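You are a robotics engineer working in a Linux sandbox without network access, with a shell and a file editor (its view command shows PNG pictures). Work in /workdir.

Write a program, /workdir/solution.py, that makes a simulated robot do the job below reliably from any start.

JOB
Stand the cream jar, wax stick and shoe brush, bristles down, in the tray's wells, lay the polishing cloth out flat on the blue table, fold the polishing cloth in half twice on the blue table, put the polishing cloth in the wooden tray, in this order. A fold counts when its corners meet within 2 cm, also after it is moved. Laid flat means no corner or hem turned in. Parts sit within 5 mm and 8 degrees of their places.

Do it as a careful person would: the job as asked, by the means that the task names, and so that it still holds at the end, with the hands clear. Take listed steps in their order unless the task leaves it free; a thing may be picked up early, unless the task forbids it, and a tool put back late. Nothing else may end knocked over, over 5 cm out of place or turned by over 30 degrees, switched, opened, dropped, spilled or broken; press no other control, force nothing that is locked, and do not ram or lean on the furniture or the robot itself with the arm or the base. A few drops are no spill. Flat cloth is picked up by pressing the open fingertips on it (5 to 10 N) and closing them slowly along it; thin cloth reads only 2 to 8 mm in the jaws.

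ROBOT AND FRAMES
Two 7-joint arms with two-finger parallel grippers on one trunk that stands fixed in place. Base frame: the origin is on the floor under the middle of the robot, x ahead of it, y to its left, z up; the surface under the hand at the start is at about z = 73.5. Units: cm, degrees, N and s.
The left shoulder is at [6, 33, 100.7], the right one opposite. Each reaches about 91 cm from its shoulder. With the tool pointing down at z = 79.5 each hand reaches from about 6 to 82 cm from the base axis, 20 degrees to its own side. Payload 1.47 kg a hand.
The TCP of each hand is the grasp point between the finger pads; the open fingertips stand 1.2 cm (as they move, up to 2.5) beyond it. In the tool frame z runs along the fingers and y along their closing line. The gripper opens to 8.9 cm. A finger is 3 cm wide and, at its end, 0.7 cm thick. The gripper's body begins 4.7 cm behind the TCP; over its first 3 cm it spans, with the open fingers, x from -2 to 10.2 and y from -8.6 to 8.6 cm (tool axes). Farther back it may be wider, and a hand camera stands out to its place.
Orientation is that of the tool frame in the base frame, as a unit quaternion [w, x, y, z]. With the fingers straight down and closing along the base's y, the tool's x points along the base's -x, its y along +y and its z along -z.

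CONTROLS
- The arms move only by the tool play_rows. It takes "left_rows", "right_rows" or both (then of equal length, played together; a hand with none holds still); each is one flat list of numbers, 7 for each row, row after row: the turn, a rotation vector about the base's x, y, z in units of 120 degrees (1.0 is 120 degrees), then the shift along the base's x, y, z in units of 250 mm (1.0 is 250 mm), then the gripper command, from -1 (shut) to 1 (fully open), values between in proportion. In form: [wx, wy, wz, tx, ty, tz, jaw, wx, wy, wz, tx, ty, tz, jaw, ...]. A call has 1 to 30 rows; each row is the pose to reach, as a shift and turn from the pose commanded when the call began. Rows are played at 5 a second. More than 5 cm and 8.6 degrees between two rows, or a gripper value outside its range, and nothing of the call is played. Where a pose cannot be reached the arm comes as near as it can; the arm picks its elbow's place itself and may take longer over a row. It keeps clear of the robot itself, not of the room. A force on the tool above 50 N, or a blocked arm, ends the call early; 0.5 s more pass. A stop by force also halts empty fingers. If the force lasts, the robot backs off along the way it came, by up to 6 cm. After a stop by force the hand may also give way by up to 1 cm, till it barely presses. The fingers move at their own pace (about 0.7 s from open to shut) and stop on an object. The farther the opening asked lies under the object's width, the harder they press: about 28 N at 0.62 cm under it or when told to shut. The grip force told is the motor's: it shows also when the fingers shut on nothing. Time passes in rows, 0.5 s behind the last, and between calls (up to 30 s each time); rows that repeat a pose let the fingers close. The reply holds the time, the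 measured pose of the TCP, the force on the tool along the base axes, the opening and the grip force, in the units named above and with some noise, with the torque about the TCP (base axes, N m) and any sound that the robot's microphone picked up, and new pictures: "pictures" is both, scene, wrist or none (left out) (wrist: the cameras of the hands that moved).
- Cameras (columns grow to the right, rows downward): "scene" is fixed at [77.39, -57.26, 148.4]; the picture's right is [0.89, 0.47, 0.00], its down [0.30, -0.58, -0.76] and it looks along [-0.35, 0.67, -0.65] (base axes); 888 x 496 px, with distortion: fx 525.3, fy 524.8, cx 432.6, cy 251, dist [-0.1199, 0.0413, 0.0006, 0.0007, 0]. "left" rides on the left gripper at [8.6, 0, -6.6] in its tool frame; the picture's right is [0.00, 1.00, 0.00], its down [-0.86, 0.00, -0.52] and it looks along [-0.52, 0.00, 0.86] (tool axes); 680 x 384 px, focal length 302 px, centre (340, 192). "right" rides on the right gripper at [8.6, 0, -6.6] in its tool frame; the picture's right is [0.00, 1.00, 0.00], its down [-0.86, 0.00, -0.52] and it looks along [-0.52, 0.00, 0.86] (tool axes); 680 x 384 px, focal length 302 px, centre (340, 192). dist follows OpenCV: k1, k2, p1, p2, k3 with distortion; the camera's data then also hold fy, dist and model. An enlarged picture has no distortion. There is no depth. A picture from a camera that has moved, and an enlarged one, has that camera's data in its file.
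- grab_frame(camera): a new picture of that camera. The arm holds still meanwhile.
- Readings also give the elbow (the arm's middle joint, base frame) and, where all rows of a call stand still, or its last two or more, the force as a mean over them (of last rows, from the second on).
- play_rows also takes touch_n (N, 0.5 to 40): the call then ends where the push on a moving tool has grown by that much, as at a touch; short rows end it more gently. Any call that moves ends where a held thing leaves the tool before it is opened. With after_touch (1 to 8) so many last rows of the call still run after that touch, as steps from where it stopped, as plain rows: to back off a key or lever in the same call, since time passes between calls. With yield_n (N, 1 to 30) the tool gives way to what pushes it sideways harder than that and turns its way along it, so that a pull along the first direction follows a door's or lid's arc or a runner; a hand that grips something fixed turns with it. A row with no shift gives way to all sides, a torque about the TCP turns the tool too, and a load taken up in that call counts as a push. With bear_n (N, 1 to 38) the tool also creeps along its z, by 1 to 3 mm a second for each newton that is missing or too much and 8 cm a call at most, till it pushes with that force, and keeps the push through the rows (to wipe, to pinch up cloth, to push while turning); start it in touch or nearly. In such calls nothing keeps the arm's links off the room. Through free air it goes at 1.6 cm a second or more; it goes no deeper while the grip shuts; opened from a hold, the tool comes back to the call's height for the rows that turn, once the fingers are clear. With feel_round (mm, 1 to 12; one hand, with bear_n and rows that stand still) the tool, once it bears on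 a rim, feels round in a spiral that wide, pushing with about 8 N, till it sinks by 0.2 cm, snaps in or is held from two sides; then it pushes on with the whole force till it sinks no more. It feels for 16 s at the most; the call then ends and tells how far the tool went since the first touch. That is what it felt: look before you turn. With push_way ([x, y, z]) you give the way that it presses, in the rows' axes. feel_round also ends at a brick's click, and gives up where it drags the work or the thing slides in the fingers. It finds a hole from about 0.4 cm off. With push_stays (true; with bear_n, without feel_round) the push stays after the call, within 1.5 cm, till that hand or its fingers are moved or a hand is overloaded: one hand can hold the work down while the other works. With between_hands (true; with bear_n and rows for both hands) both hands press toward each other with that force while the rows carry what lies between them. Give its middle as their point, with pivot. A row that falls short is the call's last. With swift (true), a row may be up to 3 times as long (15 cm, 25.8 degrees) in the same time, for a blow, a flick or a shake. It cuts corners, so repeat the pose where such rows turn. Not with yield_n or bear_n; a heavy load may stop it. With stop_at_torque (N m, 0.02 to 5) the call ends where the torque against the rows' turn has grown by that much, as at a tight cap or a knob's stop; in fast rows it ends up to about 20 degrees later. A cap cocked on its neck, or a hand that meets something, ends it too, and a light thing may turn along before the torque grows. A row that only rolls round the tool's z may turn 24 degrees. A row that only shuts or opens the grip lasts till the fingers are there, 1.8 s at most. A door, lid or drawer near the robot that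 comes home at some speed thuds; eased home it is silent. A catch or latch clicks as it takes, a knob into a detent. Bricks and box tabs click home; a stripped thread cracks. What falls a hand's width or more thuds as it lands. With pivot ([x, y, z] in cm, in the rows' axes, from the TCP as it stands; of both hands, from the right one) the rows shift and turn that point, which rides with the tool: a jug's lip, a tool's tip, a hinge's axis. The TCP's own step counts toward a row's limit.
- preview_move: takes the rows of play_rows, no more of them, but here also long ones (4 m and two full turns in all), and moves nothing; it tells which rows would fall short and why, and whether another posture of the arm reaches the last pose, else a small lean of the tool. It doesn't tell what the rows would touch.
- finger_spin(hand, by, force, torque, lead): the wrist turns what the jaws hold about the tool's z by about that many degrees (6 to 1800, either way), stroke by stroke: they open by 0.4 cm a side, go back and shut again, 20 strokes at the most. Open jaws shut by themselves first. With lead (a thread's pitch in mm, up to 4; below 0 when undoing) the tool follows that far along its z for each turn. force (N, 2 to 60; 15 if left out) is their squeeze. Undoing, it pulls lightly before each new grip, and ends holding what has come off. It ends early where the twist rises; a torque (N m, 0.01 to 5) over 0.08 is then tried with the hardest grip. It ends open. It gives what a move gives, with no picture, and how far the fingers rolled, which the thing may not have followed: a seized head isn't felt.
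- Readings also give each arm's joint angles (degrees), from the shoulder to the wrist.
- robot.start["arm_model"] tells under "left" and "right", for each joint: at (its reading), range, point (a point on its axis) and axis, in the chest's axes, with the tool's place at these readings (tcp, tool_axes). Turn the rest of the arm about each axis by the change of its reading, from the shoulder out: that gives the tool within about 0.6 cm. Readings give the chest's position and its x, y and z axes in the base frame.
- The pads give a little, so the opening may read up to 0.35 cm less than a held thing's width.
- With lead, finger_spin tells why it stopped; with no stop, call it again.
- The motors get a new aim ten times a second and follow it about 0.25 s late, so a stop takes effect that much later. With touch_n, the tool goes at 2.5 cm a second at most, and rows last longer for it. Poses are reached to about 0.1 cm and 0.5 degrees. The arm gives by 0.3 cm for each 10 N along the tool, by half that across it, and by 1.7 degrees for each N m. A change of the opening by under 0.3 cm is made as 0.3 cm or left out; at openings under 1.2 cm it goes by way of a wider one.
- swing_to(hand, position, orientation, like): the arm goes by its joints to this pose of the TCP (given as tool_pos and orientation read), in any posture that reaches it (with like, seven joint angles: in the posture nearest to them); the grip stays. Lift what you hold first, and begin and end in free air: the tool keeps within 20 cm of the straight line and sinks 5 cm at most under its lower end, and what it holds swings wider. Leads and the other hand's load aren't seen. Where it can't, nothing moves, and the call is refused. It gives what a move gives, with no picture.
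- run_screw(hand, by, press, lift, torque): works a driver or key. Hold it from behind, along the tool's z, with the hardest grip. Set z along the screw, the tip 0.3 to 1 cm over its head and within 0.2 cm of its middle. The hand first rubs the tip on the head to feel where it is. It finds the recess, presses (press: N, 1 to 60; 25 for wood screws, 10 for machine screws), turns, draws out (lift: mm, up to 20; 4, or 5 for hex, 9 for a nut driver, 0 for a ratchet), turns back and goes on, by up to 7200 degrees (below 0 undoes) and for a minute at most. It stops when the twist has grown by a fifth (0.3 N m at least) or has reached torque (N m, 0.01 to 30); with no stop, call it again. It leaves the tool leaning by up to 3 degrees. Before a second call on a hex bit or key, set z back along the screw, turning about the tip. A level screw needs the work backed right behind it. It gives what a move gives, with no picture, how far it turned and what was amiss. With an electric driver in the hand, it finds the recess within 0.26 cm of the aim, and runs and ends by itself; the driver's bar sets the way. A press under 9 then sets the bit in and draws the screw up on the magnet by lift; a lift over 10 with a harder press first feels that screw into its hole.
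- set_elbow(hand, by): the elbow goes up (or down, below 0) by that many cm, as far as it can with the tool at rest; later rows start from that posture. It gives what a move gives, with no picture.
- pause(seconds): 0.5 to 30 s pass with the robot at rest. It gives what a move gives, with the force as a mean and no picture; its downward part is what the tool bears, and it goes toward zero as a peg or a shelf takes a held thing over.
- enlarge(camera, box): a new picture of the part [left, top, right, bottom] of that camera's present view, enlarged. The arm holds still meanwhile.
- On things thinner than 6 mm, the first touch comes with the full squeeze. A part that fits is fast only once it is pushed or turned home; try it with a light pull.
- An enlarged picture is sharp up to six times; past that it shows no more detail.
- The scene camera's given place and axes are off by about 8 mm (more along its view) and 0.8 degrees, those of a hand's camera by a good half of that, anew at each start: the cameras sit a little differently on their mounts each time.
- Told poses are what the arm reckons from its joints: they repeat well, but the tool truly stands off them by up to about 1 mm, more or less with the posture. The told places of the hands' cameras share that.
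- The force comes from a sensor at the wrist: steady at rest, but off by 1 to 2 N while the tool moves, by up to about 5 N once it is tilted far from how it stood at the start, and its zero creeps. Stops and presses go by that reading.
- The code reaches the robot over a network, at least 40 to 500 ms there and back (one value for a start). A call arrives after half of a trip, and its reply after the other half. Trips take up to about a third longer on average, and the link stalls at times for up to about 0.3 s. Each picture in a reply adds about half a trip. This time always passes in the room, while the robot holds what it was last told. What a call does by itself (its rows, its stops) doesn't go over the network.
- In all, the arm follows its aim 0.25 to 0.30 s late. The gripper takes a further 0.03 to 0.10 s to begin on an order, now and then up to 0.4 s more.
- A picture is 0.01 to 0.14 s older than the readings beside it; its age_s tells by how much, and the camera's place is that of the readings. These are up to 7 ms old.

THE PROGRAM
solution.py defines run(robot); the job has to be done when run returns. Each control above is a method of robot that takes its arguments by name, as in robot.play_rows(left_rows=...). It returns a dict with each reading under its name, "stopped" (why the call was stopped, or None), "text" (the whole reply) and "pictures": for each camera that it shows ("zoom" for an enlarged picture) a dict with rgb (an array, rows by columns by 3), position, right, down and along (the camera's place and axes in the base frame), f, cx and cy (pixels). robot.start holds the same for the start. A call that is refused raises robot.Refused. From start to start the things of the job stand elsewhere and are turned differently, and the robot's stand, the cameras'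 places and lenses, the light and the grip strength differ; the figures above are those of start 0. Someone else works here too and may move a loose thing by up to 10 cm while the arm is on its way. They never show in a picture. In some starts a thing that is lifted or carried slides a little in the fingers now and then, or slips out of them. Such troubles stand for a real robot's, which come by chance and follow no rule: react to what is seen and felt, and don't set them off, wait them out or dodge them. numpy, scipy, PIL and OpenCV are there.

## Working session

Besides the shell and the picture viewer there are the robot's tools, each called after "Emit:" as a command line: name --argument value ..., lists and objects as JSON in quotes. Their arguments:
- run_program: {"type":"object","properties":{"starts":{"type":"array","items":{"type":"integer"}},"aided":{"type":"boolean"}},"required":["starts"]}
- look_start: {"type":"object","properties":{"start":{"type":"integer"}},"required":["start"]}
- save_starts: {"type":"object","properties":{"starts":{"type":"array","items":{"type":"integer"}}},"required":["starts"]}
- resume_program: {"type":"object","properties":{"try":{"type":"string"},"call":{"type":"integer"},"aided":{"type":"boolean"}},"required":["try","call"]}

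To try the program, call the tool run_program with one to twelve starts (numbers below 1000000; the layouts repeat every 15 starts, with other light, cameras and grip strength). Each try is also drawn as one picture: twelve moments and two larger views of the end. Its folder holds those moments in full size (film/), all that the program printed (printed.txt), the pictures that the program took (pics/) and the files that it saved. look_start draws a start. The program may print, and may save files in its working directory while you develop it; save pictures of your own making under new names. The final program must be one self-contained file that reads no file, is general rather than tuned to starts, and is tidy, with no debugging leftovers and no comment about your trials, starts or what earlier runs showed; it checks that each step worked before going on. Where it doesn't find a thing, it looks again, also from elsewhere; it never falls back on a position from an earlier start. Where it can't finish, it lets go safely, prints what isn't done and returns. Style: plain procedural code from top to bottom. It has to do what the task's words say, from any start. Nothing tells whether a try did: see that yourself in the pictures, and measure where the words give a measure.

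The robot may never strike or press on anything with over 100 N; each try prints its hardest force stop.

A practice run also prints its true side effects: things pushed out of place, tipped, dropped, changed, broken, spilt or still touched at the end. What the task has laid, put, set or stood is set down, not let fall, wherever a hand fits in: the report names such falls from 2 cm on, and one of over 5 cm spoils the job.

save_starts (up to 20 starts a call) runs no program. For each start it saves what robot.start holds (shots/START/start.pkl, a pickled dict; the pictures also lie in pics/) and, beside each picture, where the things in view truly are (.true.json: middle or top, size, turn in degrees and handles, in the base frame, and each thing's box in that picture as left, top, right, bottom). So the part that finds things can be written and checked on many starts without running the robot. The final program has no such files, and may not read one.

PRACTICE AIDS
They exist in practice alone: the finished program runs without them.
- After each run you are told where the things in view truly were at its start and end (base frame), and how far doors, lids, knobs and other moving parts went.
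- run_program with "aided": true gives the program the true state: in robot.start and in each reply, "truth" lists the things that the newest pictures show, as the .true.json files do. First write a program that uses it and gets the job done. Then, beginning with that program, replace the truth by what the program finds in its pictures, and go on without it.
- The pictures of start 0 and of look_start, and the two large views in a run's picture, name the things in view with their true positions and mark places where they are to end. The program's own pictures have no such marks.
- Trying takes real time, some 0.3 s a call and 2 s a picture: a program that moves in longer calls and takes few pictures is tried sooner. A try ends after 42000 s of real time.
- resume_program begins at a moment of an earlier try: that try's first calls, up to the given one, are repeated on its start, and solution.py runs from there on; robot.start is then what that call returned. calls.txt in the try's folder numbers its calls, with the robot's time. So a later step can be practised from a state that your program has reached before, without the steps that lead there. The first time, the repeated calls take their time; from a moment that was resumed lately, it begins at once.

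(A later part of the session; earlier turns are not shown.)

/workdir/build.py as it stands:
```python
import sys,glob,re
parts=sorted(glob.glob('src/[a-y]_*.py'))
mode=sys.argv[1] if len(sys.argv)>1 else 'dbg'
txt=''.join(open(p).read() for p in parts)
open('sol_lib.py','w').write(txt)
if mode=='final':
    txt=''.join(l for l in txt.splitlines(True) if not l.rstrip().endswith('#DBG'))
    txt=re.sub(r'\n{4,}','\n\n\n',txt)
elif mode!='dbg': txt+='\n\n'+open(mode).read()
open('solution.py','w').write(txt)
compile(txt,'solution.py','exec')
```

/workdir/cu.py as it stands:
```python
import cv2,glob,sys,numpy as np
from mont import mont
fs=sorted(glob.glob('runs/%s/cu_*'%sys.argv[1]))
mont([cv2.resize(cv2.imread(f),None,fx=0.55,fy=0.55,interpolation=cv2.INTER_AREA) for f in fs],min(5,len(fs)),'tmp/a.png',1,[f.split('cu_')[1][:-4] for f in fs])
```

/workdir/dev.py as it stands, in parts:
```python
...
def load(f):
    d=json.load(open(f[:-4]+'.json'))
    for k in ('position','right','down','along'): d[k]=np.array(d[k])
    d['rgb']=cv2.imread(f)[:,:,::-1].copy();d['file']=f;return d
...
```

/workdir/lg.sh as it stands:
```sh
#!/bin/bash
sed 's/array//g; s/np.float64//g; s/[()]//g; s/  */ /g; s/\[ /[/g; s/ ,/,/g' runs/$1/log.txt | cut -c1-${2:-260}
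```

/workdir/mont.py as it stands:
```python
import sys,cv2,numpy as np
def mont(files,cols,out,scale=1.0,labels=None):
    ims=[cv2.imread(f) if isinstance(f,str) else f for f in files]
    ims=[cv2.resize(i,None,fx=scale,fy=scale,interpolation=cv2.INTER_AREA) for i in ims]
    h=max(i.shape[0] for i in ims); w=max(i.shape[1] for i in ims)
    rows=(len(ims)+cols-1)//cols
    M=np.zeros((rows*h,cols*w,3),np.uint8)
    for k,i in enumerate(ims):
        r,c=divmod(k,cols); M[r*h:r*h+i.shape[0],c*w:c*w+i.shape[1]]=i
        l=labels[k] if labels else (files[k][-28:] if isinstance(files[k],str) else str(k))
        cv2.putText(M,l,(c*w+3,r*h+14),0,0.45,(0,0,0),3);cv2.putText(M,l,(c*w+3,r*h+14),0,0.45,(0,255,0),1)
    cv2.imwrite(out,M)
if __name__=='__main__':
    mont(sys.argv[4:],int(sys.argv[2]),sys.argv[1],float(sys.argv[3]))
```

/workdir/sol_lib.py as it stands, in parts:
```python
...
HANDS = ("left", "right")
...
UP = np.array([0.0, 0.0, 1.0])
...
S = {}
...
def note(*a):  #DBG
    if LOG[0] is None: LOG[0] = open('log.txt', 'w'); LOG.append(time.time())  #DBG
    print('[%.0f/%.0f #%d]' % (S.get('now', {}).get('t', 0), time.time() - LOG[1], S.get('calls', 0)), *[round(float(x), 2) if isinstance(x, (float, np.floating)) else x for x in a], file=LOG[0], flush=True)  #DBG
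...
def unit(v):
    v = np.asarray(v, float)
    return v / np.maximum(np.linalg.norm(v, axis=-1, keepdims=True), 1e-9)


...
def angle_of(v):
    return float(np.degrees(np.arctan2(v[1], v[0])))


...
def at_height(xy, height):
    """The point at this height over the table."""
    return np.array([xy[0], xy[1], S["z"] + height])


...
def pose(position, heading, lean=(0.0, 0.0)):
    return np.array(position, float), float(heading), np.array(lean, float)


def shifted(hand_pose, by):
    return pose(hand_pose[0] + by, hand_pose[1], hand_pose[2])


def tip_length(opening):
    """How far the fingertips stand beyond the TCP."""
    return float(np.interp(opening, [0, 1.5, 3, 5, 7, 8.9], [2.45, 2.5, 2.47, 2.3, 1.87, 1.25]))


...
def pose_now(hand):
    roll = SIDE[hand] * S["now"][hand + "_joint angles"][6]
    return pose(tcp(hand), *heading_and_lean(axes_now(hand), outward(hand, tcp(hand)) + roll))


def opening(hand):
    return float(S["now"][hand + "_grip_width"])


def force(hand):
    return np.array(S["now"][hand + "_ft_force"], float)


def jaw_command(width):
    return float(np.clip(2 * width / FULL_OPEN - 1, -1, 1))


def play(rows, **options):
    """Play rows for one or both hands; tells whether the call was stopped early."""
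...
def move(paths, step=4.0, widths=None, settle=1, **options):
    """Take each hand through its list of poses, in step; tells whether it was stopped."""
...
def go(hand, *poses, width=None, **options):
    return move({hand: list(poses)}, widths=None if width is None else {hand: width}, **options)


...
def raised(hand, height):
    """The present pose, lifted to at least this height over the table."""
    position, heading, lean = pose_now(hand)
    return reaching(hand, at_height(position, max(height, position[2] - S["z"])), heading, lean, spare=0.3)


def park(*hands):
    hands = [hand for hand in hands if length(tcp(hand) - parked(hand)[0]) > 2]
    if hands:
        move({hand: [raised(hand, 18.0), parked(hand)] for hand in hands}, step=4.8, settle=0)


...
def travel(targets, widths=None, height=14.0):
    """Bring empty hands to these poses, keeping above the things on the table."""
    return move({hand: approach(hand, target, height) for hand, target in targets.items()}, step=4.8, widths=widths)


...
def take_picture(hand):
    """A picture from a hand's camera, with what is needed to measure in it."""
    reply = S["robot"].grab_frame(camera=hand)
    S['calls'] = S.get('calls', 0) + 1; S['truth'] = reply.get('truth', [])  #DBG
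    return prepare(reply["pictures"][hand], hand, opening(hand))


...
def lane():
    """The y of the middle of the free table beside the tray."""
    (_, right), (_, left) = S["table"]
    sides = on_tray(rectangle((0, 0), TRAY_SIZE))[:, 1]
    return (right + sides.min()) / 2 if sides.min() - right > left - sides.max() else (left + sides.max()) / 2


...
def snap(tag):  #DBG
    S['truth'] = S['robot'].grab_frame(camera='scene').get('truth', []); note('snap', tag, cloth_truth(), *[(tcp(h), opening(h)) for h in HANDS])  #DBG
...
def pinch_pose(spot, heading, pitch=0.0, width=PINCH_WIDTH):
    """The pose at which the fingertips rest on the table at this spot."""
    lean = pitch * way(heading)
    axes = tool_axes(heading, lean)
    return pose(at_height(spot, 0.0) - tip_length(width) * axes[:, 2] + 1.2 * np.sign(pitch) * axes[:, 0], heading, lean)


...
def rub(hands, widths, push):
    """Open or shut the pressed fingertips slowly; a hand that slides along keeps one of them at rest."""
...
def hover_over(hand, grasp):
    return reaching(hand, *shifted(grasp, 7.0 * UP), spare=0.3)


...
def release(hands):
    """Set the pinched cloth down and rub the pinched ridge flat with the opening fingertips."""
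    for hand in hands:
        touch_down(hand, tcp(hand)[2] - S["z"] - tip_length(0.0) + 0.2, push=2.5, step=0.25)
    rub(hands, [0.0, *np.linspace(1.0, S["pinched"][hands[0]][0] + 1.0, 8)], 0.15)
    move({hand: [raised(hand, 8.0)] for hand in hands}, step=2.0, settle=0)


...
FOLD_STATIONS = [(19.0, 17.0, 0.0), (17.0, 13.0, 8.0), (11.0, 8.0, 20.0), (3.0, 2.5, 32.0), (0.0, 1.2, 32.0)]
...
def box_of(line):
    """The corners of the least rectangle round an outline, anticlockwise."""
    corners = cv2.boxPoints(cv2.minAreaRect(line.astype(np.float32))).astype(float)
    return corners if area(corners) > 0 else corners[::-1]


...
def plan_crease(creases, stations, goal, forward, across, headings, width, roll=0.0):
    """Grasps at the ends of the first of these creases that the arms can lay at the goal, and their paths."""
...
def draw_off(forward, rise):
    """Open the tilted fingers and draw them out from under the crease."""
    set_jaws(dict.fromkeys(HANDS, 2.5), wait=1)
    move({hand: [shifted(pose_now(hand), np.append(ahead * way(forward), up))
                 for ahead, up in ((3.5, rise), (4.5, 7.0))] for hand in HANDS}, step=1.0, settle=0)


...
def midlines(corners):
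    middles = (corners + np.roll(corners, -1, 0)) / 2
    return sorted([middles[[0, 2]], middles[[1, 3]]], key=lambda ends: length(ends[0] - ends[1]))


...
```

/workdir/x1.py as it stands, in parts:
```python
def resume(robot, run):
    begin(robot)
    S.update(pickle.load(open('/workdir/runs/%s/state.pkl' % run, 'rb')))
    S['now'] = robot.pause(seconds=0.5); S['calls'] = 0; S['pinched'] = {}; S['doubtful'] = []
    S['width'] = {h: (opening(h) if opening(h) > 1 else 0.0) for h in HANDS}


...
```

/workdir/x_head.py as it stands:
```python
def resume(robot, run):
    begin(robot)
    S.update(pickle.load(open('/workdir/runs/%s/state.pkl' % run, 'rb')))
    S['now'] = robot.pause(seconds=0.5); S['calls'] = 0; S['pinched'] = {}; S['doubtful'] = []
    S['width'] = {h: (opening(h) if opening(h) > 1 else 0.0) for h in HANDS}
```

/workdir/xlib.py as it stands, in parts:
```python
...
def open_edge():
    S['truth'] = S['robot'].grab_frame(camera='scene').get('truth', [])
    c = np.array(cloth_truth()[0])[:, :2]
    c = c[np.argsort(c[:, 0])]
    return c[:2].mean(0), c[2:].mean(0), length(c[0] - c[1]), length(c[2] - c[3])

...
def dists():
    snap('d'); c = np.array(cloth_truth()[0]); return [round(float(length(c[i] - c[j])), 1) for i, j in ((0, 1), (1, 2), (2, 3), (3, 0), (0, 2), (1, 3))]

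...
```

View /workdir/tmp/a.png

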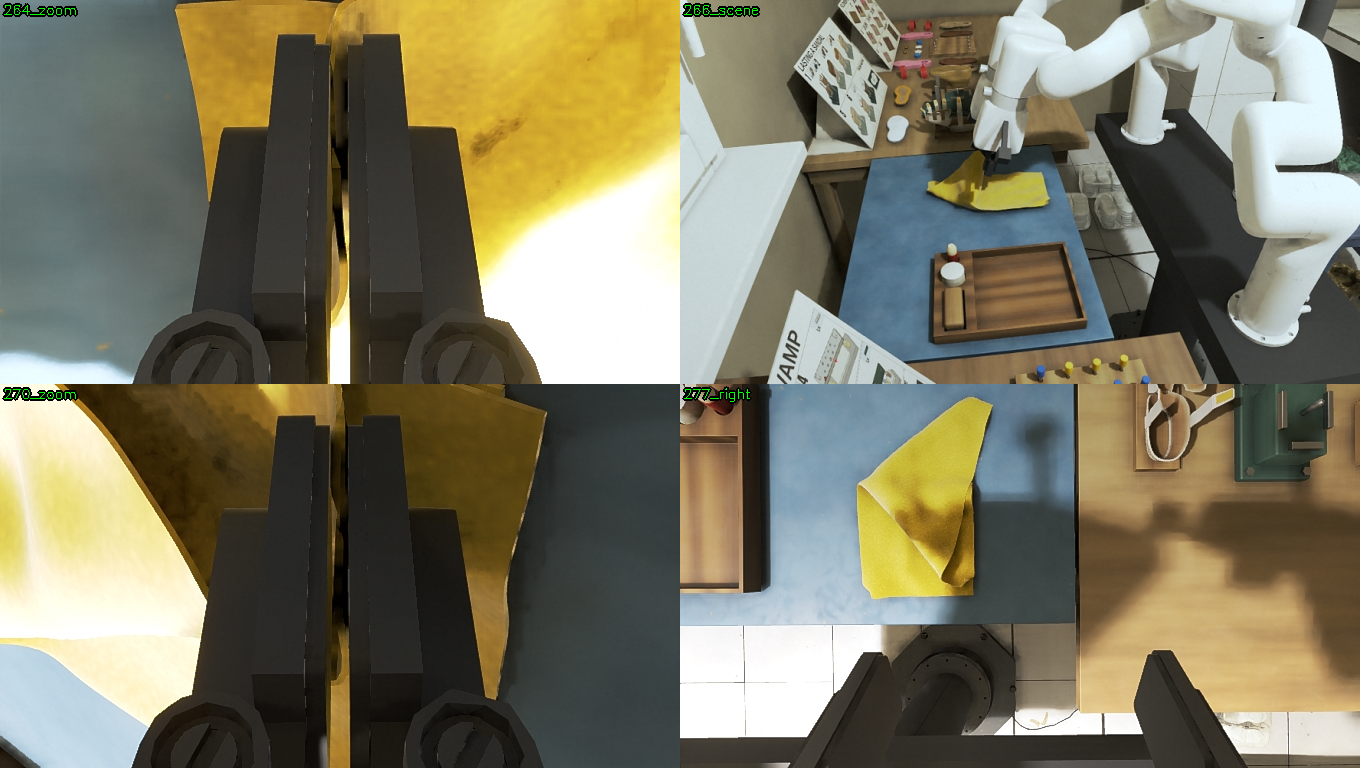

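```bash
cd /workdir && sed -n '/^def run(robot):/,$p' runs/028_start5/solution.py | tail -22; ./lg.sh 028_start5 200 | head -30; for r in runs/020_start*; do echo $r; ./lg.sh ${r#runs/} 150 | grep -A14 "fold1 " | grep -E "fold1|closed|lifted|fold2|pinch" ; done
```

```text
    go(hand, shifted(g, -0.5 * UP), step=0.25, settle=0, touch_n=push)
    note('touch', tcp(hand) - g[0], force(hand))

def run(robot):
    resume(robot, '020_start5')
    hand = 'right'; park('left')
    for w, push, pitch, inset in ((4.0, 1.3, 0, 2.2), (4.0, 0.7, 20, 1.5), (4.0, 2.0, 0, 2.2), (4.0, 0.2, 0, 2.2), (4.0, 1.3, 20, 1.5)):
        snap('c'); c = np.array(cloth_truth()[0])[:, :2]
        spot = c.mean(0) + [0, inset]
        press(hand, spot, -90.0, w, push=3.0, pitch=-pitch)
        S['pinched'][hand] = (w, 0.0)
        rub([hand], np.linspace(w, 0.0, int(w / 0.45)), push)
        f = force(hand)[2]; o = opening(hand), S['now'][hand + '_grip_force']
        snap('c'); d = np.array(cloth_truth()[0])[:, :2]
        go(hand, shifted(pose_now(hand), 1.5 * UP), step=0.75)
        snap('c'); e = np.array(cloth_truth()[0])[:, :2]
        g = lambda q: np.array([length(c[0] - c[1]) - length(q[0] - q[1]), length(c[3] - c[2]) - length(q[3] - q[2])])
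        note('RES', w, push, pitch, f, o, opening(hand), S['now'][hand + '_grip_force'], 'gather low/top', g(d), g(e))
        touch_down(hand, tcp(hand)[2] - S["z"] - tip_length(0.0) + 0.2, push=2.5, step=0.25)
        rub([hand], [0.0, *np.linspace(1.0, w + 2.0, 8)], push)
        go(hand, raised(hand, 8.0), step=2.0, settle=0)
    look('x')
[409/0 #1] snap c [[68.3, -17.1, 73.6], [38.8, -18.1, 73.6], [38.1, -18.1, 73.7], [67.6, -18.2, 74.0]], 0.51, 75.0 [35.97, 42.07, 105.49], 8.88 [48.03, -23.84, 103.43], 8.88
[418/9 #4] touch [0.07 0.04 0.36] [-0.5 -0.1 1.6]
[427/51 #5] snap c [[67.0, -18.5, 73.6], [41.5, -19.9, 73.6], [40.8, -19.9, 73.7], [66.0, -19.5, 73.9]], 0.47, 75.1 [35.99, 41.97, 105.47], 8.88 [53.64, -15.46, 76.23], 0.52
[429/61 #6] snap c [[67.0, -18.6, 73.6], [41.1, -19.9, 73.6], [40.4, -19.9, 73.7], [65.7, -19.8, 73.8]], 0.47, 75.1 [36.03, 41.96, 105.45], 8.88 [53.19, -15.7, 76.48], 0.24
[429/61 #6] RES 4.0 1.3 0 20.9 0.52, 5.7 0.24 27.3 gather low/top [3.98 4.3 ] [3.58 4.2 ]
[455/130 #9] !! stopped in row 3 right hand: the held thing left the tool; the commanded pose is now the measured one
[455/130 #9] snap c [[68.1, -18.0, 73.6], [40.3, -19.4, 73.6], [39.8, -19.4, 73.7], [66.8, -19.2, 73.8]], 0.49, 75.2 [36.03, 41.97, 105.46], 8.88 [53.17, -15.65, 78.98], 5.92
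[462/138 #12] touch [0.05 -0.01 0.4 ] [0.4 -0.2 1.3]
[465/152 #13] snap c [[67.6, -18.4, 73.6], [42.2, -20.7, 73.6], [41.5, -20.9, 73.7], [65.6, -19.8, 73.7]], 0.47, 75.5 [36.01, 41.97, 105.46], 8.88 [54., -17.16, 76.59], 1.08
[466/159 #14] snap c [[67.1, -18.7, 73.6], [41.6, -20.7, 73.6], [40.8, -20.8, 73.7], [65.1, -20.0, 73.6]], 0.47, 76.2 [36.03, 41.96, 105.45], 8.88 [53.72, -17.25, 77.34], 1.04
[466/159 #14] RES 4.0 0.7 20 12.4 1.08, 27.9 1.04 28.2 gather low/top [2.33 2.88] [2.26 2.69]
[478/197 #17] snap c [[68.2, -17.7, 73.6], [40.1, -19.8, 73.6], [39.4, -19.8, 73.7], [66.5, -19.2, 73.7]], 0.49, 75.3 [36.03, 41.96, 105.46], 8.88 [53.67, -17.23, 80.98], 5.96
[486/204 #20] touch [0.07 0.04 0.36] [0.4 0.1 1.4]
[490/220 #21] snap c [[67.8, -18.0, 73.6], [42.5, -20.8, 73.6], [41.9, -20.8, 73.7], [65.9, -19.5, 73.6]], 0.47, 75.3 [35.93, 41.99, 105.48], 8.88 [54.22, -16.61, 76.25], 1.16
[491/227 #22] snap c [[67.4, -18.3, 73.7], [42.4, -20.8, 73.6], [41.8, -20.8, 73.7], [65.4, -19.7, 73.6]], 0.46, 75.3 [36.02, 41.98, 105.45], 8.88 [53.86, -16.81, 76.29], 1.12
[491/227 #22] RES 4.0 2.0 0 33.4 1.16, 27.6 1.12 27.9 gather low/top [2.72 3.07] [3.05 3.48]
[498/250 #25] !! stopped in row 4 right hand: the held thing left the tool; the commanded pose is now the measured one
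[498/251 #25] snap c [[67.3, -18.7, 73.6], [41.8, -20.5, 73.6], [41.2, -20.5, 73.7], [65.4, -20.1, 73.7]], 0.47, 75.3 [36.04, 41.97, 105.44], 8.88 [53.81, -16.78, 79.25], 5.8
[504/259 #28] touch [0.03 0. 0.38] [0.3 0. 1.6]
[508/276 #29] snap c [[65.8, -19.6, 73.7], [43.7, -21.5, 73.6], [43.0, -21.6, 73.7], [63.6, -20.9, 73.6]], 0.45, 76.3 [36.02, 41.97, 105.45], 8.88 [54.01, -17.76, 76.29], 1.04
[510/283 #30] snap c [[65.6, -19.8, 73.6], [43.4, -21.5, 73.6], [42.6, -21.5, 73.6], [63.4, -21.0, 73.6]], 0.45, 77.6 [36.03, 41.97, 105.44], 8.88 [53.99, -17.82, 77.54], 1.04
[510/283 #30] RES 4.0 0.2 0 4.5 1.04, 24.7 1.04 24.3 gather low/top [3.38 3.59] [3.3 3.4]
[518/303 #33] snap c [[68.1, -18.1, 73.6], [40.5, -20.0, 73.6], [39.8, -19.9, 73.6], [66.2, -19.7, 73.7]], 0.49, 75.4 [36.03, 41.97, 105.44], 8.88 [53.87, -17.81, 81.3 ], 6.03
[525/310 #36] touch [0.04 -0.03 0.39] [0. -0.2 1.4]
[528/321 #37] snap c [[67.4, -18.7, 73.6], [42.1, -20.9, 73.6], [41.5, -20.9, 73.7], [65.4, -20.2, 73.6]], 0.47, 75.5 [35.98, 41.99, 105.46], 8.88 [54.03, -17.57, 76.54], 1.12
[529/327 #38] snap c [[66.9, -19.0, 73.6], [41.9, -21.0, 73.6], [41.3, -21.2, 73.8], [64.8, -20.4, 73.6]], 0.47, 75.8 [36.03, 41.97, 105.44], 8.88 [53.62, -17.59, 76.78], 1.08
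[529/327 #38] RES 4.0 1.3 20 24.0 1.12, 28.0 1.08 28.5 gather low/top [2.27 2.49] [2.59 2.89]
[540/356 #41] !! stopped in row 3 right hand: the held thing left the tool; the commanded pose is now the measured one
[544/360 #44] LOOK [[67.6, -18.4, 73.6], [40.9, -20.5, 73.6], [40.7, -20.9, 73.7], [65.7, -19.9, 73.6]], 0.48, 75.6
[544/360 #44] x 411.09 box [30.08 15.84] DIST [26.8, 0.5, 25.0, 2.4, 27.0, 24.8]
runs/020_start0
runs/020_start13
[622/2213 #235] fold1 433.87 box [14.99 30.31] DIST [0.4, 29.6, 0.9, 29.5, 29.9, 29.2]
[647/2314 #241] closed 0.48, 3.6, 5.2 0.43, 2.6, 7.1
[648/2326 #242] lifted 'left', 0.24 'right', 0.24
[712/2663 #250] closed 0.43, 6.4, 2.0 0.24, 24.6, 1.1
[714/2676 #251] lifted 'left', 0.4 'right', 0.24
[740/2776 #259] closed 0.24, 25.1, 0.6 0.0, 20.2, 0.9
[741/2786 #260] lifted 'left', 0.24 'right', 0.0
[758/2852 #267] fold2 387.46 box [15.6 27.59] DIST [0.7, 27.7, 1.2, 26.4, 27.2, 26.9]
runs/020_start2
runs/020_start3
runs/020_start4
[297/880 #144] fold1 436.58 box [15.09 30.12] DIST [29.3, 0.7, 29.3, 0.5, 29.7, 28.9]
[318/992 #150] closed 0.41, 23.9, 5.3 0.65, 5.3, 5.9
[319/1004 #151] lifted 'left', 0.41 'right', 0.65
[347/1107 #159] fold2 224.34 box [14.97 15.6 ] DIST [0.4, 0.7, 0.6, 0.5, 0.8, 0.5]
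runs/020_start5
[404/1468 #193] fold1 434.31 box [14.9 30.47] DIST [29.5, 0.7, 29.5, 1.4, 30.2, 28.8]
[426/1575 #199] closed 0.43, 5.7, 4.4 0.43, 4.0, 6.8
[428/1586 #200] lifted 'left', 0.43 'right', 0.24
[447/1722 #206] closed 0.0, 23.5, 4.4
[448/1733 #207] lifted 'right', 0.0
[464/1841 #213] closed 0.0, 22.8, 4.3
[465/1850 #214] lifted 'right', 0.0
[482/1923 #223] fold2 431.77 box [15.06 29.97] DIST [28.9, 0.5, 28.7, 1.0, 29.3, 28.3]
runs/020_start7
runs/020_start8
```

```bash
cd /workdir && cat runs/0{17,18,19,20}_start*/log.txt | grep -E "\] lifted" | grep -oE "[01]\.[0-9]+" | sort -n | uniq -c | awk '{printf "%s:%s ", $2, $1}'; echo
cat >> xlib.py <<'EOF'

def edgeshot(hand, tag):
    p = S.get('pic') or take_picture(hand); S['pic'] = p
    c = p['centre'] + np.array([0, 302 * np.tan(np.arctan2(7.0, 8.4) - np.radians(31)) * 1.0])
    r = S['robot'].enlarge(camera=hand, box=[int(c[0]-105), int(c[1]-25), int(c[0]+105), int(c[1]+93)])
    im = (255 * (r['pictures']['zoom']['rgb'][:, :, ::-1] / 255.) ** 0.6).astype(np.uint8)
    cv2.imwrite('cu_%03d_%s.png' % (S['calls'], '%s_%.2f_%.0f_f%.0f' % (tag, opening(hand), S['now'][hand + '_grip_force'], force(hand)[2])), im)
EOF
cat x_head.py xlib.py - > x1.py <<'EOF'

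def run(robot):
    resume(robot, '020_start5')
    hand = 'right'; park('left')
    travel({hand: pose(at_height((53, -16), 8), -90.0)})
    for dx, w, push in ((0.0, 5.6, 0.45), (-8.0, 5.6, 0.9), (8.0, 4.4, 0.45)):
        a, b, ea, eb = open_edge()
        u = unit(b - a); n = np.array([-u[1], u[0]])
        spot = (a + b) / 2 + dx * u + 1.0 * n
        g = pinch_pose(spot, angle_of(-n), width=w)
        go(hand, raised(hand, 5.0), shifted(g, 2.0 * UP), shifted(g, 0.8 * UP), width=w, step=3.0, settle=0)
        go(hand, shifted(g, -0.5 * UP), step=0.25, settle=0, touch_n=3.0)
        S['pinched'][hand] = (w, 0.0)
        ws = np.linspace(w, 1.6, 4)
        for i in range(3):
            rub([hand], np.linspace(ws[i], ws[i + 1], 4), push if i == 0 else 0.0); edgeshot(hand, 'g')
        rub([hand], np.linspace(1.6, 0.0, 4), 0.0); edgeshot(hand, 'c')
        go(hand, shifted(pose_now(hand), 3.5 * UP), step=0.75, settle=3); edgeshot(hand, 'l')
        note('RES', dx, w, opening(hand), dists())
        release([hand])
EOF
python3 build.py x1.py
```

```text
0.0:15 0.05:1 0.07:2 0.08:1 0.11:1 0.12:3 0.15:4 0.16:3 0.17:1 0.19:6 0.2:15 0.21:2 0.23:27 0.24:89 0.25:22 0.26:23 0.27:11 0.28:13 0.29:4 0.31:1 0.32:9 0.33:1 0.35:7 0.36:4 0.38:1 0.39:1 0.4:4 0.41:3 0.43:4 0.45:5 0.47:1 0.48:2 0.51:4 0.52:1 0.53:2 0.55:2 0.59:2 0.6:1 0.62:1 0.63:1 0.64:1 0.65:2 0.66:1 0.67:1 0.75:1 0.94:1 1.12:2 
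```

Emit:
resume_program --try "020_start5" --call 203 --aided true

```text
start 5: the program ran to its end; ended at 498 s after 55 calls; force stops 0; side effects: none; picture: runs/033_start5/film.png
truly, at the start (base frame, cm): shoe brush middle [73.2, 22.4, 75.2], turned 158.0 degrees; cream jar middle [67.4, 2.7, 75.5], turned -8.0 degrees; wax stick middle [73.4, 12.5, 76.4], turned -149.0 degrees; polishing cloth middle [78.1, -8.3, 75.5], its own corners [[72.6, 1.1, 73.6], [76.4, -8.7, 73.6], [87.0, -17.2, 69.8], [72.0, -7.4, 73.6]], 24% lying open; blue table top [59.0, 0.5, 73.5], turned 0.0 degrees; wooden tray top [48.5, 20.0, 74.1], turned -90.0 degrees; ninth strap end middle [58.6, -38.8, 82.3], turned to 125.0 degrees (shut 0.0, open 125.0); small punch middle [39.8, 40.0, 76.5], turned -90.0 degrees; small punch middle [44.2, 40.0, 76.5], turned -90.0 degrees; small punch middle [35.4, 40.0, 76.5], turned -90.0 degrees; first strap end middle [62.2, -38.3, 82.2], turned to 125.0 degrees (shut 0.0, open 125.0); medium punch middle [48.6, 40.0, 76.5], turned -90.0 degrees; wooden tray middle [52.0, 20.0, 74.8], turned -90.0 degrees; medium punch middle [37.6, 44.0, 76.5], turned -90.0 degrees; large punch middle [42.0, 44.0, 76.5], turned -90.0 degrees; medium punch middle [46.4, 44.0, 76.5], turned -90.0 degrees
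truly, at the end (base frame, cm): shoe brush middle [61.8, 24.6, 75.8], turned 90.0 degrees; cream jar middle [61.8, 16.9, 76.1], turned -98.0 degrees; wax stick middle [61.8, 12.2, 77.0], turned 121.0 degrees; polishing cloth middle [53.9, -12.3, 74.0], its own corners [[67.5, -16.8, 73.6], [42.5, -20.5, 73.6], [40.9, -20.6, 73.9], [65.6, -18.7, 73.6]], 46% lying open; blue table top [59.0, 0.5, 73.5], turned 0.0 degrees; wooden tray top [48.5, 20.0, 74.1], turned -90.0 degrees; moulded upper middle [61.2, -42.1, 78.1], turned 0.0 degrees; toe rest middle [60.3, -42.0, 75.3], turned 0.0 degrees; small punch middle [35.4, 40.0, 76.5], turned -90.0 degrees; small punch middle [39.8, 40.0, 76.5], turned -90.0 degrees; medium punch middle [37.6, 44.0, 76.5], turned -90.0 degrees; medium punch middle [33.2, 44.0, 76.5], turned -90.0 degrees; small punch middle [44.2, 40.0, 76.5], turned -90.0 degrees; large punch middle [42.0, 44.0, 76.5], turned -90.0 degrees; medium punch middle [46.4, 44.0, 76.5], turned -90.0 degrees; medium punch middle [48.6, 40.0, 76.5], turned -90.0 degrees
truly, parts that move: ninth strap end turns from 0 (shut) to 125 (open) degrees: 125 at the start, 125 to 125 on the way, 125 at the end; first strap end turns from 0 (shut) to 125 (open) degrees: 125 at the start, 125 to 125 on the way, 125 at the end; second strap end turns from 0 (shut) to 125 (open) degrees: 125 at the start, 125 to 125 on the way, 125 at the end; eighth strap end turns from 0 (shut) to 125 (open) degrees: 125 at the start, 125 to 125 on the way, 125 at the end; third strap end turns from 0 (shut) to 125 (open) degrees: 125 at the start, 125 to 125 on the way, 125 at the end; seventh strap end turns from 0 (shut) to 125 (open) degrees: 125 at the start, 125 to 125 on the way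, 125 at the end; fourth strap end turns from 0 (shut) to 125 (open) degrees: 125 at the start, 125 to 125 on the way, 125 at the end; sixth strap end turns from 0 (shut) to 125 (open) degrees: 125 at the start, 125 to 125 on the way, 125 at the end
```

```bash
cd /workdir && ./lg.sh 033_start5 230 | grep -v snap | head -40; python3 cu.py 033_start5
```

```text
[430/0 #10] RES 0.0 5.6 1.12 [25.6, 0.6, 23.5, 3.2, 26.1, 23.0]
[461/105 #20] RES -8.0 5.6 0.43 [22.4, 0.7, 21.1, 2.5, 22.9, 20.6]
[488/180 #30] RES 8.0 4.4 0.24 [25.9, 1.5, 22.8, 4.7, 27.4, 21.3]
```

View /workdir/tmp/a.png

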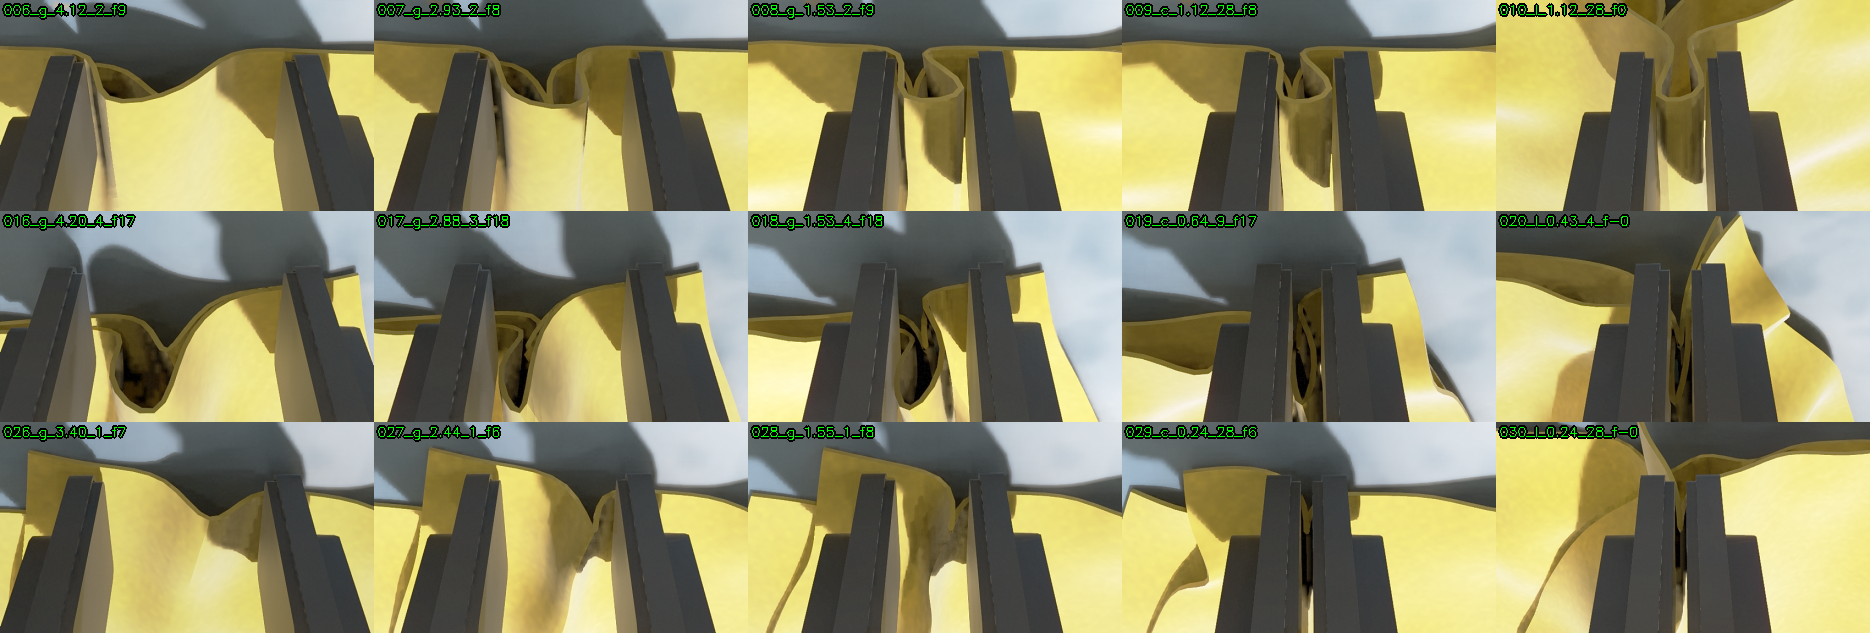

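```bash
cd /workdir && ./lg.sh 027_start5 220 | sed -n 1,16p; grep -n -A14 "^def second_fold" runs/020_start4/solution.py | head -40; ./lg.sh 020_start4 200 | tail -12; ls runs/027_start5/pics | grep png | tr '\n' ' '
```

```text
[406/0 #0] reach 10 True
[406/1 #0] reach 20 True
[406/1 #0] preview left hand would fall short: row 7 row 7: the arm would meet the robot's body; short by 2.5 cm and 0.0 degrees; another posture of the arm reaches the
[406/1 #0] reach 25 False
[408/3 #3] LOOK [[68.3, -17.1, 73.6], [38.8, -18.1, 73.6], [38.1, -18.1, 73.7], [67.6, -18.2, 74.0]], 0.51, 75.0
[408/3 #3] fold1 435.93 box [30.6 14.8] DIST [29.5, 0.7, 29.5, 1.4, 30.2, 28.8]
[413/6 #5] bare 0.0
[420/18 #8] touched [-0.04, -0.03, 0.31], 0.7 [0.05, 0.02, 0.38], 1.7
[431/65 #9] closed 0.41, 28.0, 8.6 0.43, 8.1, 11.0
[432/73 #10] lifted 'left', 0.41, 27.8 'right', 0.43, 7.8
[436/97 #11] snap fold hung [[68.9, -14.2, 76.5], [67.2, -16.8, 78.6], [66.7, -17.6, 78.8], [70.1, -17.4, 79.1]], 0.09, 93.3 [66.72, -5.02, 93. ], 0.41 [67.04, -16.56, 92.95], 0.43
[442/127 #12] snap fold held [[62.0, -14.9, 73.6], [59.6, -17.4, 73.7], [59.2, -17.8, 73.6], [60.0, -17.6, 74.0]], 0.25, 77.1 [46.75, -5.21, 76.74], 0.41 [46.76, -16.62, 76.79], 0.43
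[446/140 #14] True
[450/142 #15] unwind right [169.2, 33.0, -156.2, 145.8, 10.3, 34.3, 6.2] [44.9, -10.2, -27.2, 123.6, -21.7, 37.5, 30.9]
[454/145 #17] LOOK [[62.0, -15.0, 73.6], [59.6, -17.4, 73.7], [59.3, -17.9, 73.6], [60.0, -17.7, 74.0]], 0.26, 75.9
[454/145 #17] fold2 232.03 box [16.9 15. ] DIST [3.4, 0.6, 0.8, 3.4, 4.0, 0.6]
1476:def second_fold(line):
1477-    near_right, far_right, far_left, near_left = box_of(line)
1478-    ends = {"left": (near_left + far_left) / 2, "right": (near_right + far_right) / 2}
1479-    return fold(line, ends, {hand: SIDE[hand] * 90.0 for hand in HANDS}, np.array([S["table"][0][0] + 13.0, lane()]),
1480-                way(180.0), 35.0, 4.5, TWO_LAYERS)
1481-
1482-
1483-# ---------------------------------------------------------------- the job
1484-
1485-def begin(robot):
1486-    S.update(robot=robot, now=robot.start, z=73.5, width=dict.fromkeys(HANDS, FULL_OPEN), frames={}, stood=[],
1487-             table=None, misses=[], inner={}, posture={}, doubtful=[],
1488-             mount=dict.fromkeys(HANDS, np.zeros(6)), cast=dict.fromkeys(HANDS, np.zeros(2)))
1489-
1490-
[297/880 #144] LOOK [[67.8, -13.0, 73.6], [38.5, -12.8, 73.6], [38.1, -13.0, 74.2], [67.4, -12.9, 73.8]], 0.52, 74.7
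[297/880 #144] fold1 436.58 box [15.09 30.12] DIST [29.3, 0.7, 29.3, 0.5, 29.7, 28.9]
[301/884 #146] bare 0.0
[308/905 #149] touched [0.07, -0.03, 0.3 ], 0.5 [0.08, 0.01, 0.34], 1.4
[318/992 #150] closed 0.41, 23.9, 5.3 0.65, 5.3, 5.9
[319/1004 #151] lifted 'left', 0.41 'right', 0.65
[324/1043 #153] snap fold hung [[67.4, -12.0, 76.6], [67.3, -12.3, 76.8], [66.6, -12.7, 77.1], [68.6, -12.6, 77.2]], 0.07, 91.8 [66.89, -0.24, 92.88], 0.41 [66.92, -11.35, 92.92], 0.65
[330/1087 #154] snap fold held [[61.8, -12.6, 73.7], [61.6, -12.3, 73.6], [61.0, -12.7, 73.6], [61.4, -12.4, 74.0]], 0.25, 75.8 [46.67, -0.25, 76.7 ], 0.35 [46.64, -11.31, 76.73], 0.59
[338/1101 #157] unwind left [163.8, 22.3, -130.9, 131.1, -0.6, 37.6, 35.2] [33.2, -9.6, -16.2, 123.9, -18.4, 36.8, 28.4]
[341/1103 #157] unwind right [172.7, 30.0, -152.5, 142.6, 5.0, 35.0, 17.2] [43.0, -10.1, -25.4, 123.7, -21.5, 37.3, 30.7]
[347/1107 #159] LOOK [[61.8, -12.6, 73.7], [61.6, -12.3, 73.6], [61.0, -12.7, 73.6], [61.4, -12.4, 74.0]], 0.26, 74.9
[347/1107 #159] fold2 224.34 box [14.97 15.6 ] DIST [0.4, 0.7, 0.6, 0.5, 0.8, 0.5]
243_right.png 249_left.png 250_right.png 253_left.png 261_scene.png 263_scene.png 268_left.png 269_right.png 272_left.png 279_scene.png 281_scene.png 283_scene.png 295_left.png 296_right.png 
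```

```bash
cd /workdir && cat >> xlib.py <<'EOF'

def rubs(hand, steps):
    start = opening(hand)
    rows = [[0, 0, 0, 0, 0, (tip_length(w) - tip_length(start) - p) / 25, jaw_command(w)] for w, p in steps]
    S['width'][hand] = steps[-1][0]
    play({hand: rows})
EOF
cat x_head.py xlib.py - > x1.py <<'EOF'

def run(robot):
    resume(robot, '020_start5')
    hand = 'right'; park('left')
    travel({hand: pose(at_height((53, -16), 8), -90.0)})
    for dx, w, wu in ((0.0, 3.6, 2.2), (-8.0, 3.6, 1.7), (8.0, 4.2, 2.4), (-3.5, 3.2, 1.9), (4.5, 3.6, 2.2)):
        a, b, ea, eb = open_edge()
        u = unit(b - a); n = np.array([-u[1], u[0]])
        spot = (a + b) / 2 + dx * u + 1.2 * n
        g = pinch_pose(spot, angle_of(-n), width=w)
        go(hand, raised(hand, 5.0), shifted(g, 2.0 * UP), shifted(g, 0.8 * UP), width=w, step=3.0, settle=0)
        go(hand, shifted(g, -0.5 * UP), step=0.25, settle=0, touch_n=3.0)
        S['pinched'][hand] = (w, 0.0)
        rubs(hand, [(w, 0.45), (w, 0.45)] + [(x, 0.45) for x in np.linspace(w, wu, 5)[1:]] + [(wu, 0.45)] * 2); edgeshot(hand, 'g')
        rubs(hand, [(wu, -0.55), (wu, -0.55), (wu, -0.55), (1.3, -0.55), (1.3, -0.55)]); edgeshot(hand, 'u')
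        rubs(hand, [(0.8, 0), (0.0, 0), (0.0, 0), (0.0, 0)]); edgeshot(hand, 'c')
        go(hand, shifted(pose_now(hand), 1.5 * UP), step=0.75, settle=3); edgeshot(hand, 'l')
        note('RES', dx, w, opening(hand), dists())
        release([hand])
EOF
python3 build.py x1.py; sed -i 's/min(5,len(fs))/min(int(sys.argv[2]) if len(sys.argv)>2 else 5,len(fs))/' cu.py
```

```text
(no output)
```

Emit:
resume_program --try "020_start5" --call 203 --aided true

```text
start 5: the program ran to its end; ended at 551 s after 79 calls; force stops 0; side effects: none; picture: runs/034_start5/film.png
truly, at the start (base frame, cm): shoe brush middle [73.2, 22.4, 75.2], turned 158.0 degrees; cream jar middle [67.4, 2.7, 75.5], turned -8.0 degrees; wax stick middle [73.4, 12.5, 76.4], turned -149.0 degrees; polishing cloth middle [78.1, -8.3, 75.5], its own corners [[72.6, 1.1, 73.6], [76.4, -8.7, 73.6], [87.0, -17.2, 69.8], [72.0, -7.4, 73.6]], 24% lying open; blue table top [59.0, 0.5, 73.5], turned 0.0 degrees; wooden tray top [48.5, 20.0, 74.1], turned -90.0 degrees; ninth strap end middle [58.6, -38.8, 82.3], turned to 125.0 degrees (shut 0.0, open 125.0); small punch middle [39.8, 40.0, 76.5], turned -90.0 degrees; small punch middle [44.2, 40.0, 76.5], turned -90.0 degrees; small punch middle [35.4, 40.0, 76.5], turned -90.0 degrees; first strap end middle [62.2, -38.3, 82.2], turned to 125.0 degrees (shut 0.0, open 125.0); medium punch middle [48.6, 40.0, 76.5], turned -90.0 degrees; wooden tray middle [52.0, 20.0, 74.8], turned -90.0 degrees; medium punch middle [37.6, 44.0, 76.5], turned -90.0 degrees; large punch middle [42.0, 44.0, 76.5], turned -90.0 degrees; medium punch middle [46.4, 44.0, 76.5], turned -90.0 degrees
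truly, at the end (base frame, cm): shoe brush middle [61.8, 24.6, 75.8], turned 90.0 degrees; cream jar middle [61.8, 16.9, 76.1], turned -98.0 degrees; wax stick middle [61.8, 12.2, 77.0], turned 121.0 degrees; polishing cloth middle [54.3, -11.9, 73.9], its own corners [[69.5, -17.1, 73.6], [40.7, -19.6, 73.6], [41.3, -20.5, 73.6], [67.5, -19.4, 73.9]], 49% lying open; blue table top [59.0, 0.5, 73.5], turned 0.0 degrees; wooden tray top [48.5, 20.0, 74.1], turned -90.0 degrees; moulded upper middle [61.2, -42.1, 78.1], turned 0.0 degrees; toe rest middle [60.3, -42.0, 75.3], turned 0.0 degrees; fifth strap end middle [67.5, -43.8, 82.2], turned to 125.0 degrees (shut 0.0, open 125.0); small punch middle [35.4, 40.0, 76.5], turned -90.0 degrees; small punch middle [39.8, 40.0, 76.5], turned -90.0 degrees; medium punch middle [37.6, 44.0, 76.5], turned -90.0 degrees; medium punch middle [33.2, 44.0, 76.5], turned -90.0 degrees; small punch middle [44.2, 40.0, 76.5], turned -90.0 degrees; large punch middle [42.0, 44.0, 76.5], turned -90.0 degrees; medium punch middle [46.4, 44.0, 76.5], turned -90.0 degrees
truly, parts that move: ninth strap end turns from 0 (shut) to 125 (open) degrees: 125 at the start, 125 to 125 on the way, 125 at the end; first strap end turns from 0 (shut) to 125 (open) degrees: 125 at the start, 125 to 125 on the way, 125 at the end; second strap end turns from 0 (shut) to 125 (open) degrees: 125 at the start, 125 to 125 on the way, 125 at the end; eighth strap end turns from 0 (shut) to 125 (open) degrees: 125 at the start, 125 to 125 on the way, 125 at the end; third strap end turns from 0 (shut) to 125 (open) degrees: 125 at the start, 125 to 125 on the way, 125 at the end; seventh strap end turns from 0 (shut) to 125 (open) degrees: 125 at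 the start, 125 to 125 on the way, 125 at the end; fourth strap end turns from 0 (shut) to 125 (open) degrees: 125 at the start, 125 to 125 on the way, 125 at the end; sixth strap end turns from 0 (shut) to 125 (open) degrees: 125 at the start, 125 to 125 on the way, 125 at the end
```

```bash
cd /workdir && ./lg.sh 034_start5 230 | grep -v snap | head -40; python3 cu.py 034_start5 4
```

```text
[431/0 #9] RES 0.0 3.6 0.24 [28.3, 1.3, 25.5, 2.6, 27.5, 26.4]
[452/53 #18] RES -8.0 3.6 1.04 [28.8, 3.0, 24.4, 2.6, 26.3, 27.0]
[477/128 #27] RES 8.0 4.2 0.43 [25.6, 1.2, 22.7, 2.5, 25.0, 23.4]
[509/216 #36] RES -3.5 3.2 0.24 [27.7, 1.1, 24.9, 3.0, 27.2, 25.5]
[543/300 #45] RES 4.5 3.6 0.24 [28.7, 1.1, 24.1, 4.7, 28.2, 24.7]
```

View /workdir/tmp/a.png

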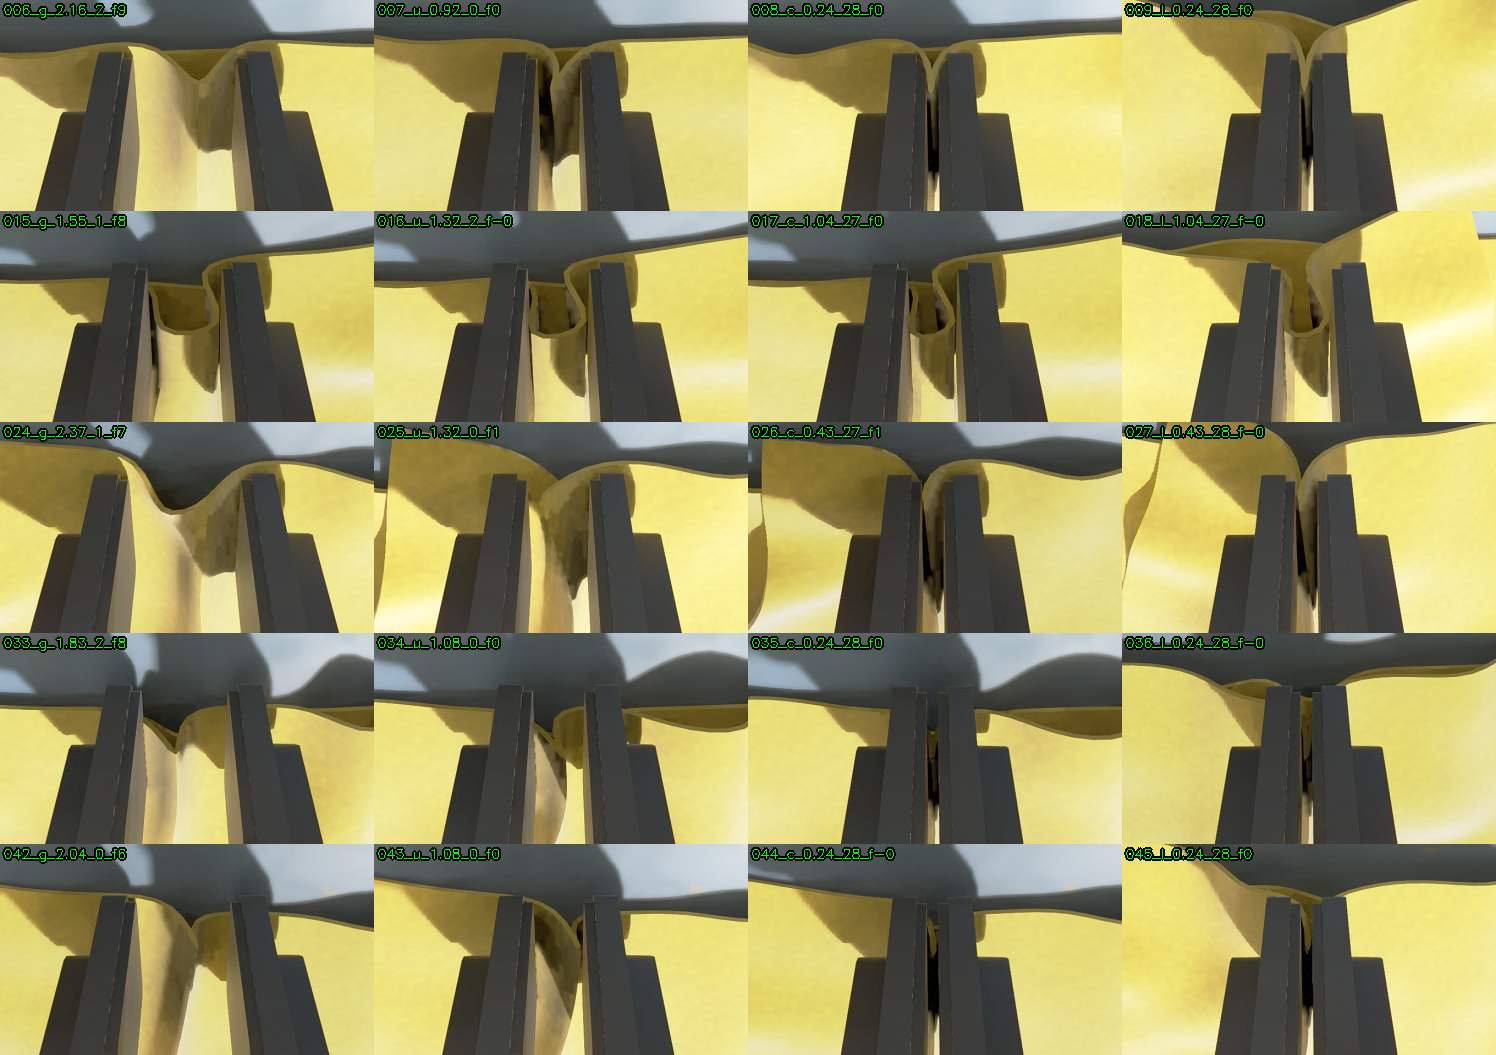

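```bash
cd /workdir && cat >> xlib.py <<'EOF'

def rubs2(steps):
    rows = {}
    for hand in HANDS:
        start = opening(hand)
        rows[hand] = [[0, 0, 0, 0, 0, (tip_length(w) - tip_length(start) - p) / 25, jaw_command(w)] for w, p in steps]
        S['width'][hand] = steps[-1][0]
    play(rows)

def wide_fold(line, w, push, unload=None, dx=0.0):
    crease = midlines(box_of(line))[0] + [dx, 0]
    grasps, paths = plan_crease([crease], FOLD_STATIONS, np.array([S["table"][0][0] + 15.0, lane()]), 180.0, 90.0, {"left": 90.0, "right": -90.0}, w)
    travel({hand: hover_over(hand, own) for hand, own in grasps.items()}, dict.fromkeys(grasps, w), height=10.0)
    move({hand: [shifted(own, 1.4 * UP)] for hand, own in grasps.items()}, step=0.5, settle=0, touch_n=6.0)
    for hand, own in grasps.items():
        go(hand, shifted(own, -0.5 * UP), step=0.25, settle=0, touch_n=3.0)
    ws = np.linspace(w, 2.4, int((w - 2.4) / 0.4))
    rubs2([(w, push)] + [(x, push) for x in ws] + [(2.4, push)] * 2); edgeshot('right', 'g')
    p = 0.0 if unload is None else -push - unload
    rubs2([(2.4, p)] * 2 + [(x, p) for x in (1.9, 1.4, 1.4, 1.4)]); edgeshot('right', 'u')
    rubs2([(0.9, 0), (0.45, 0), (0, 0), (0, 0), (0, 0)]); edgeshot('right', 'c')
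    move({hand: [shifted(pose_now(hand), 2.5 * UP)] for hand in grasps}, step=0.75, settle=2); edgeshot('right', 'l')
    note('lifted', *[(h, opening(h), S['now'][h + '_grip_force']) for h in grasps])
    move({hand: own[:3] for hand, own in paths.items()}, step=2.0, settle=2)
    snap('fold hung'); edgeshot('right', 'h')
    move({hand: own[3:] for hand, own in paths.items()}, step=1.5)
    draw_off(180.0, 1.0)
    note('off', dists())
EOF
cat x_head.py xlib.py - > x1.py <<'EOF'

def run(robot):
    resume(robot, '020_start5')
    line = pickle.load(open('/workdir/runs/031_start5/d003_fold1.pkl', 'rb'))['line']
    wide_fold(line, 8.2, 0.6)
EOF
python3 build.py x1.py
```

```text
(no output)
```

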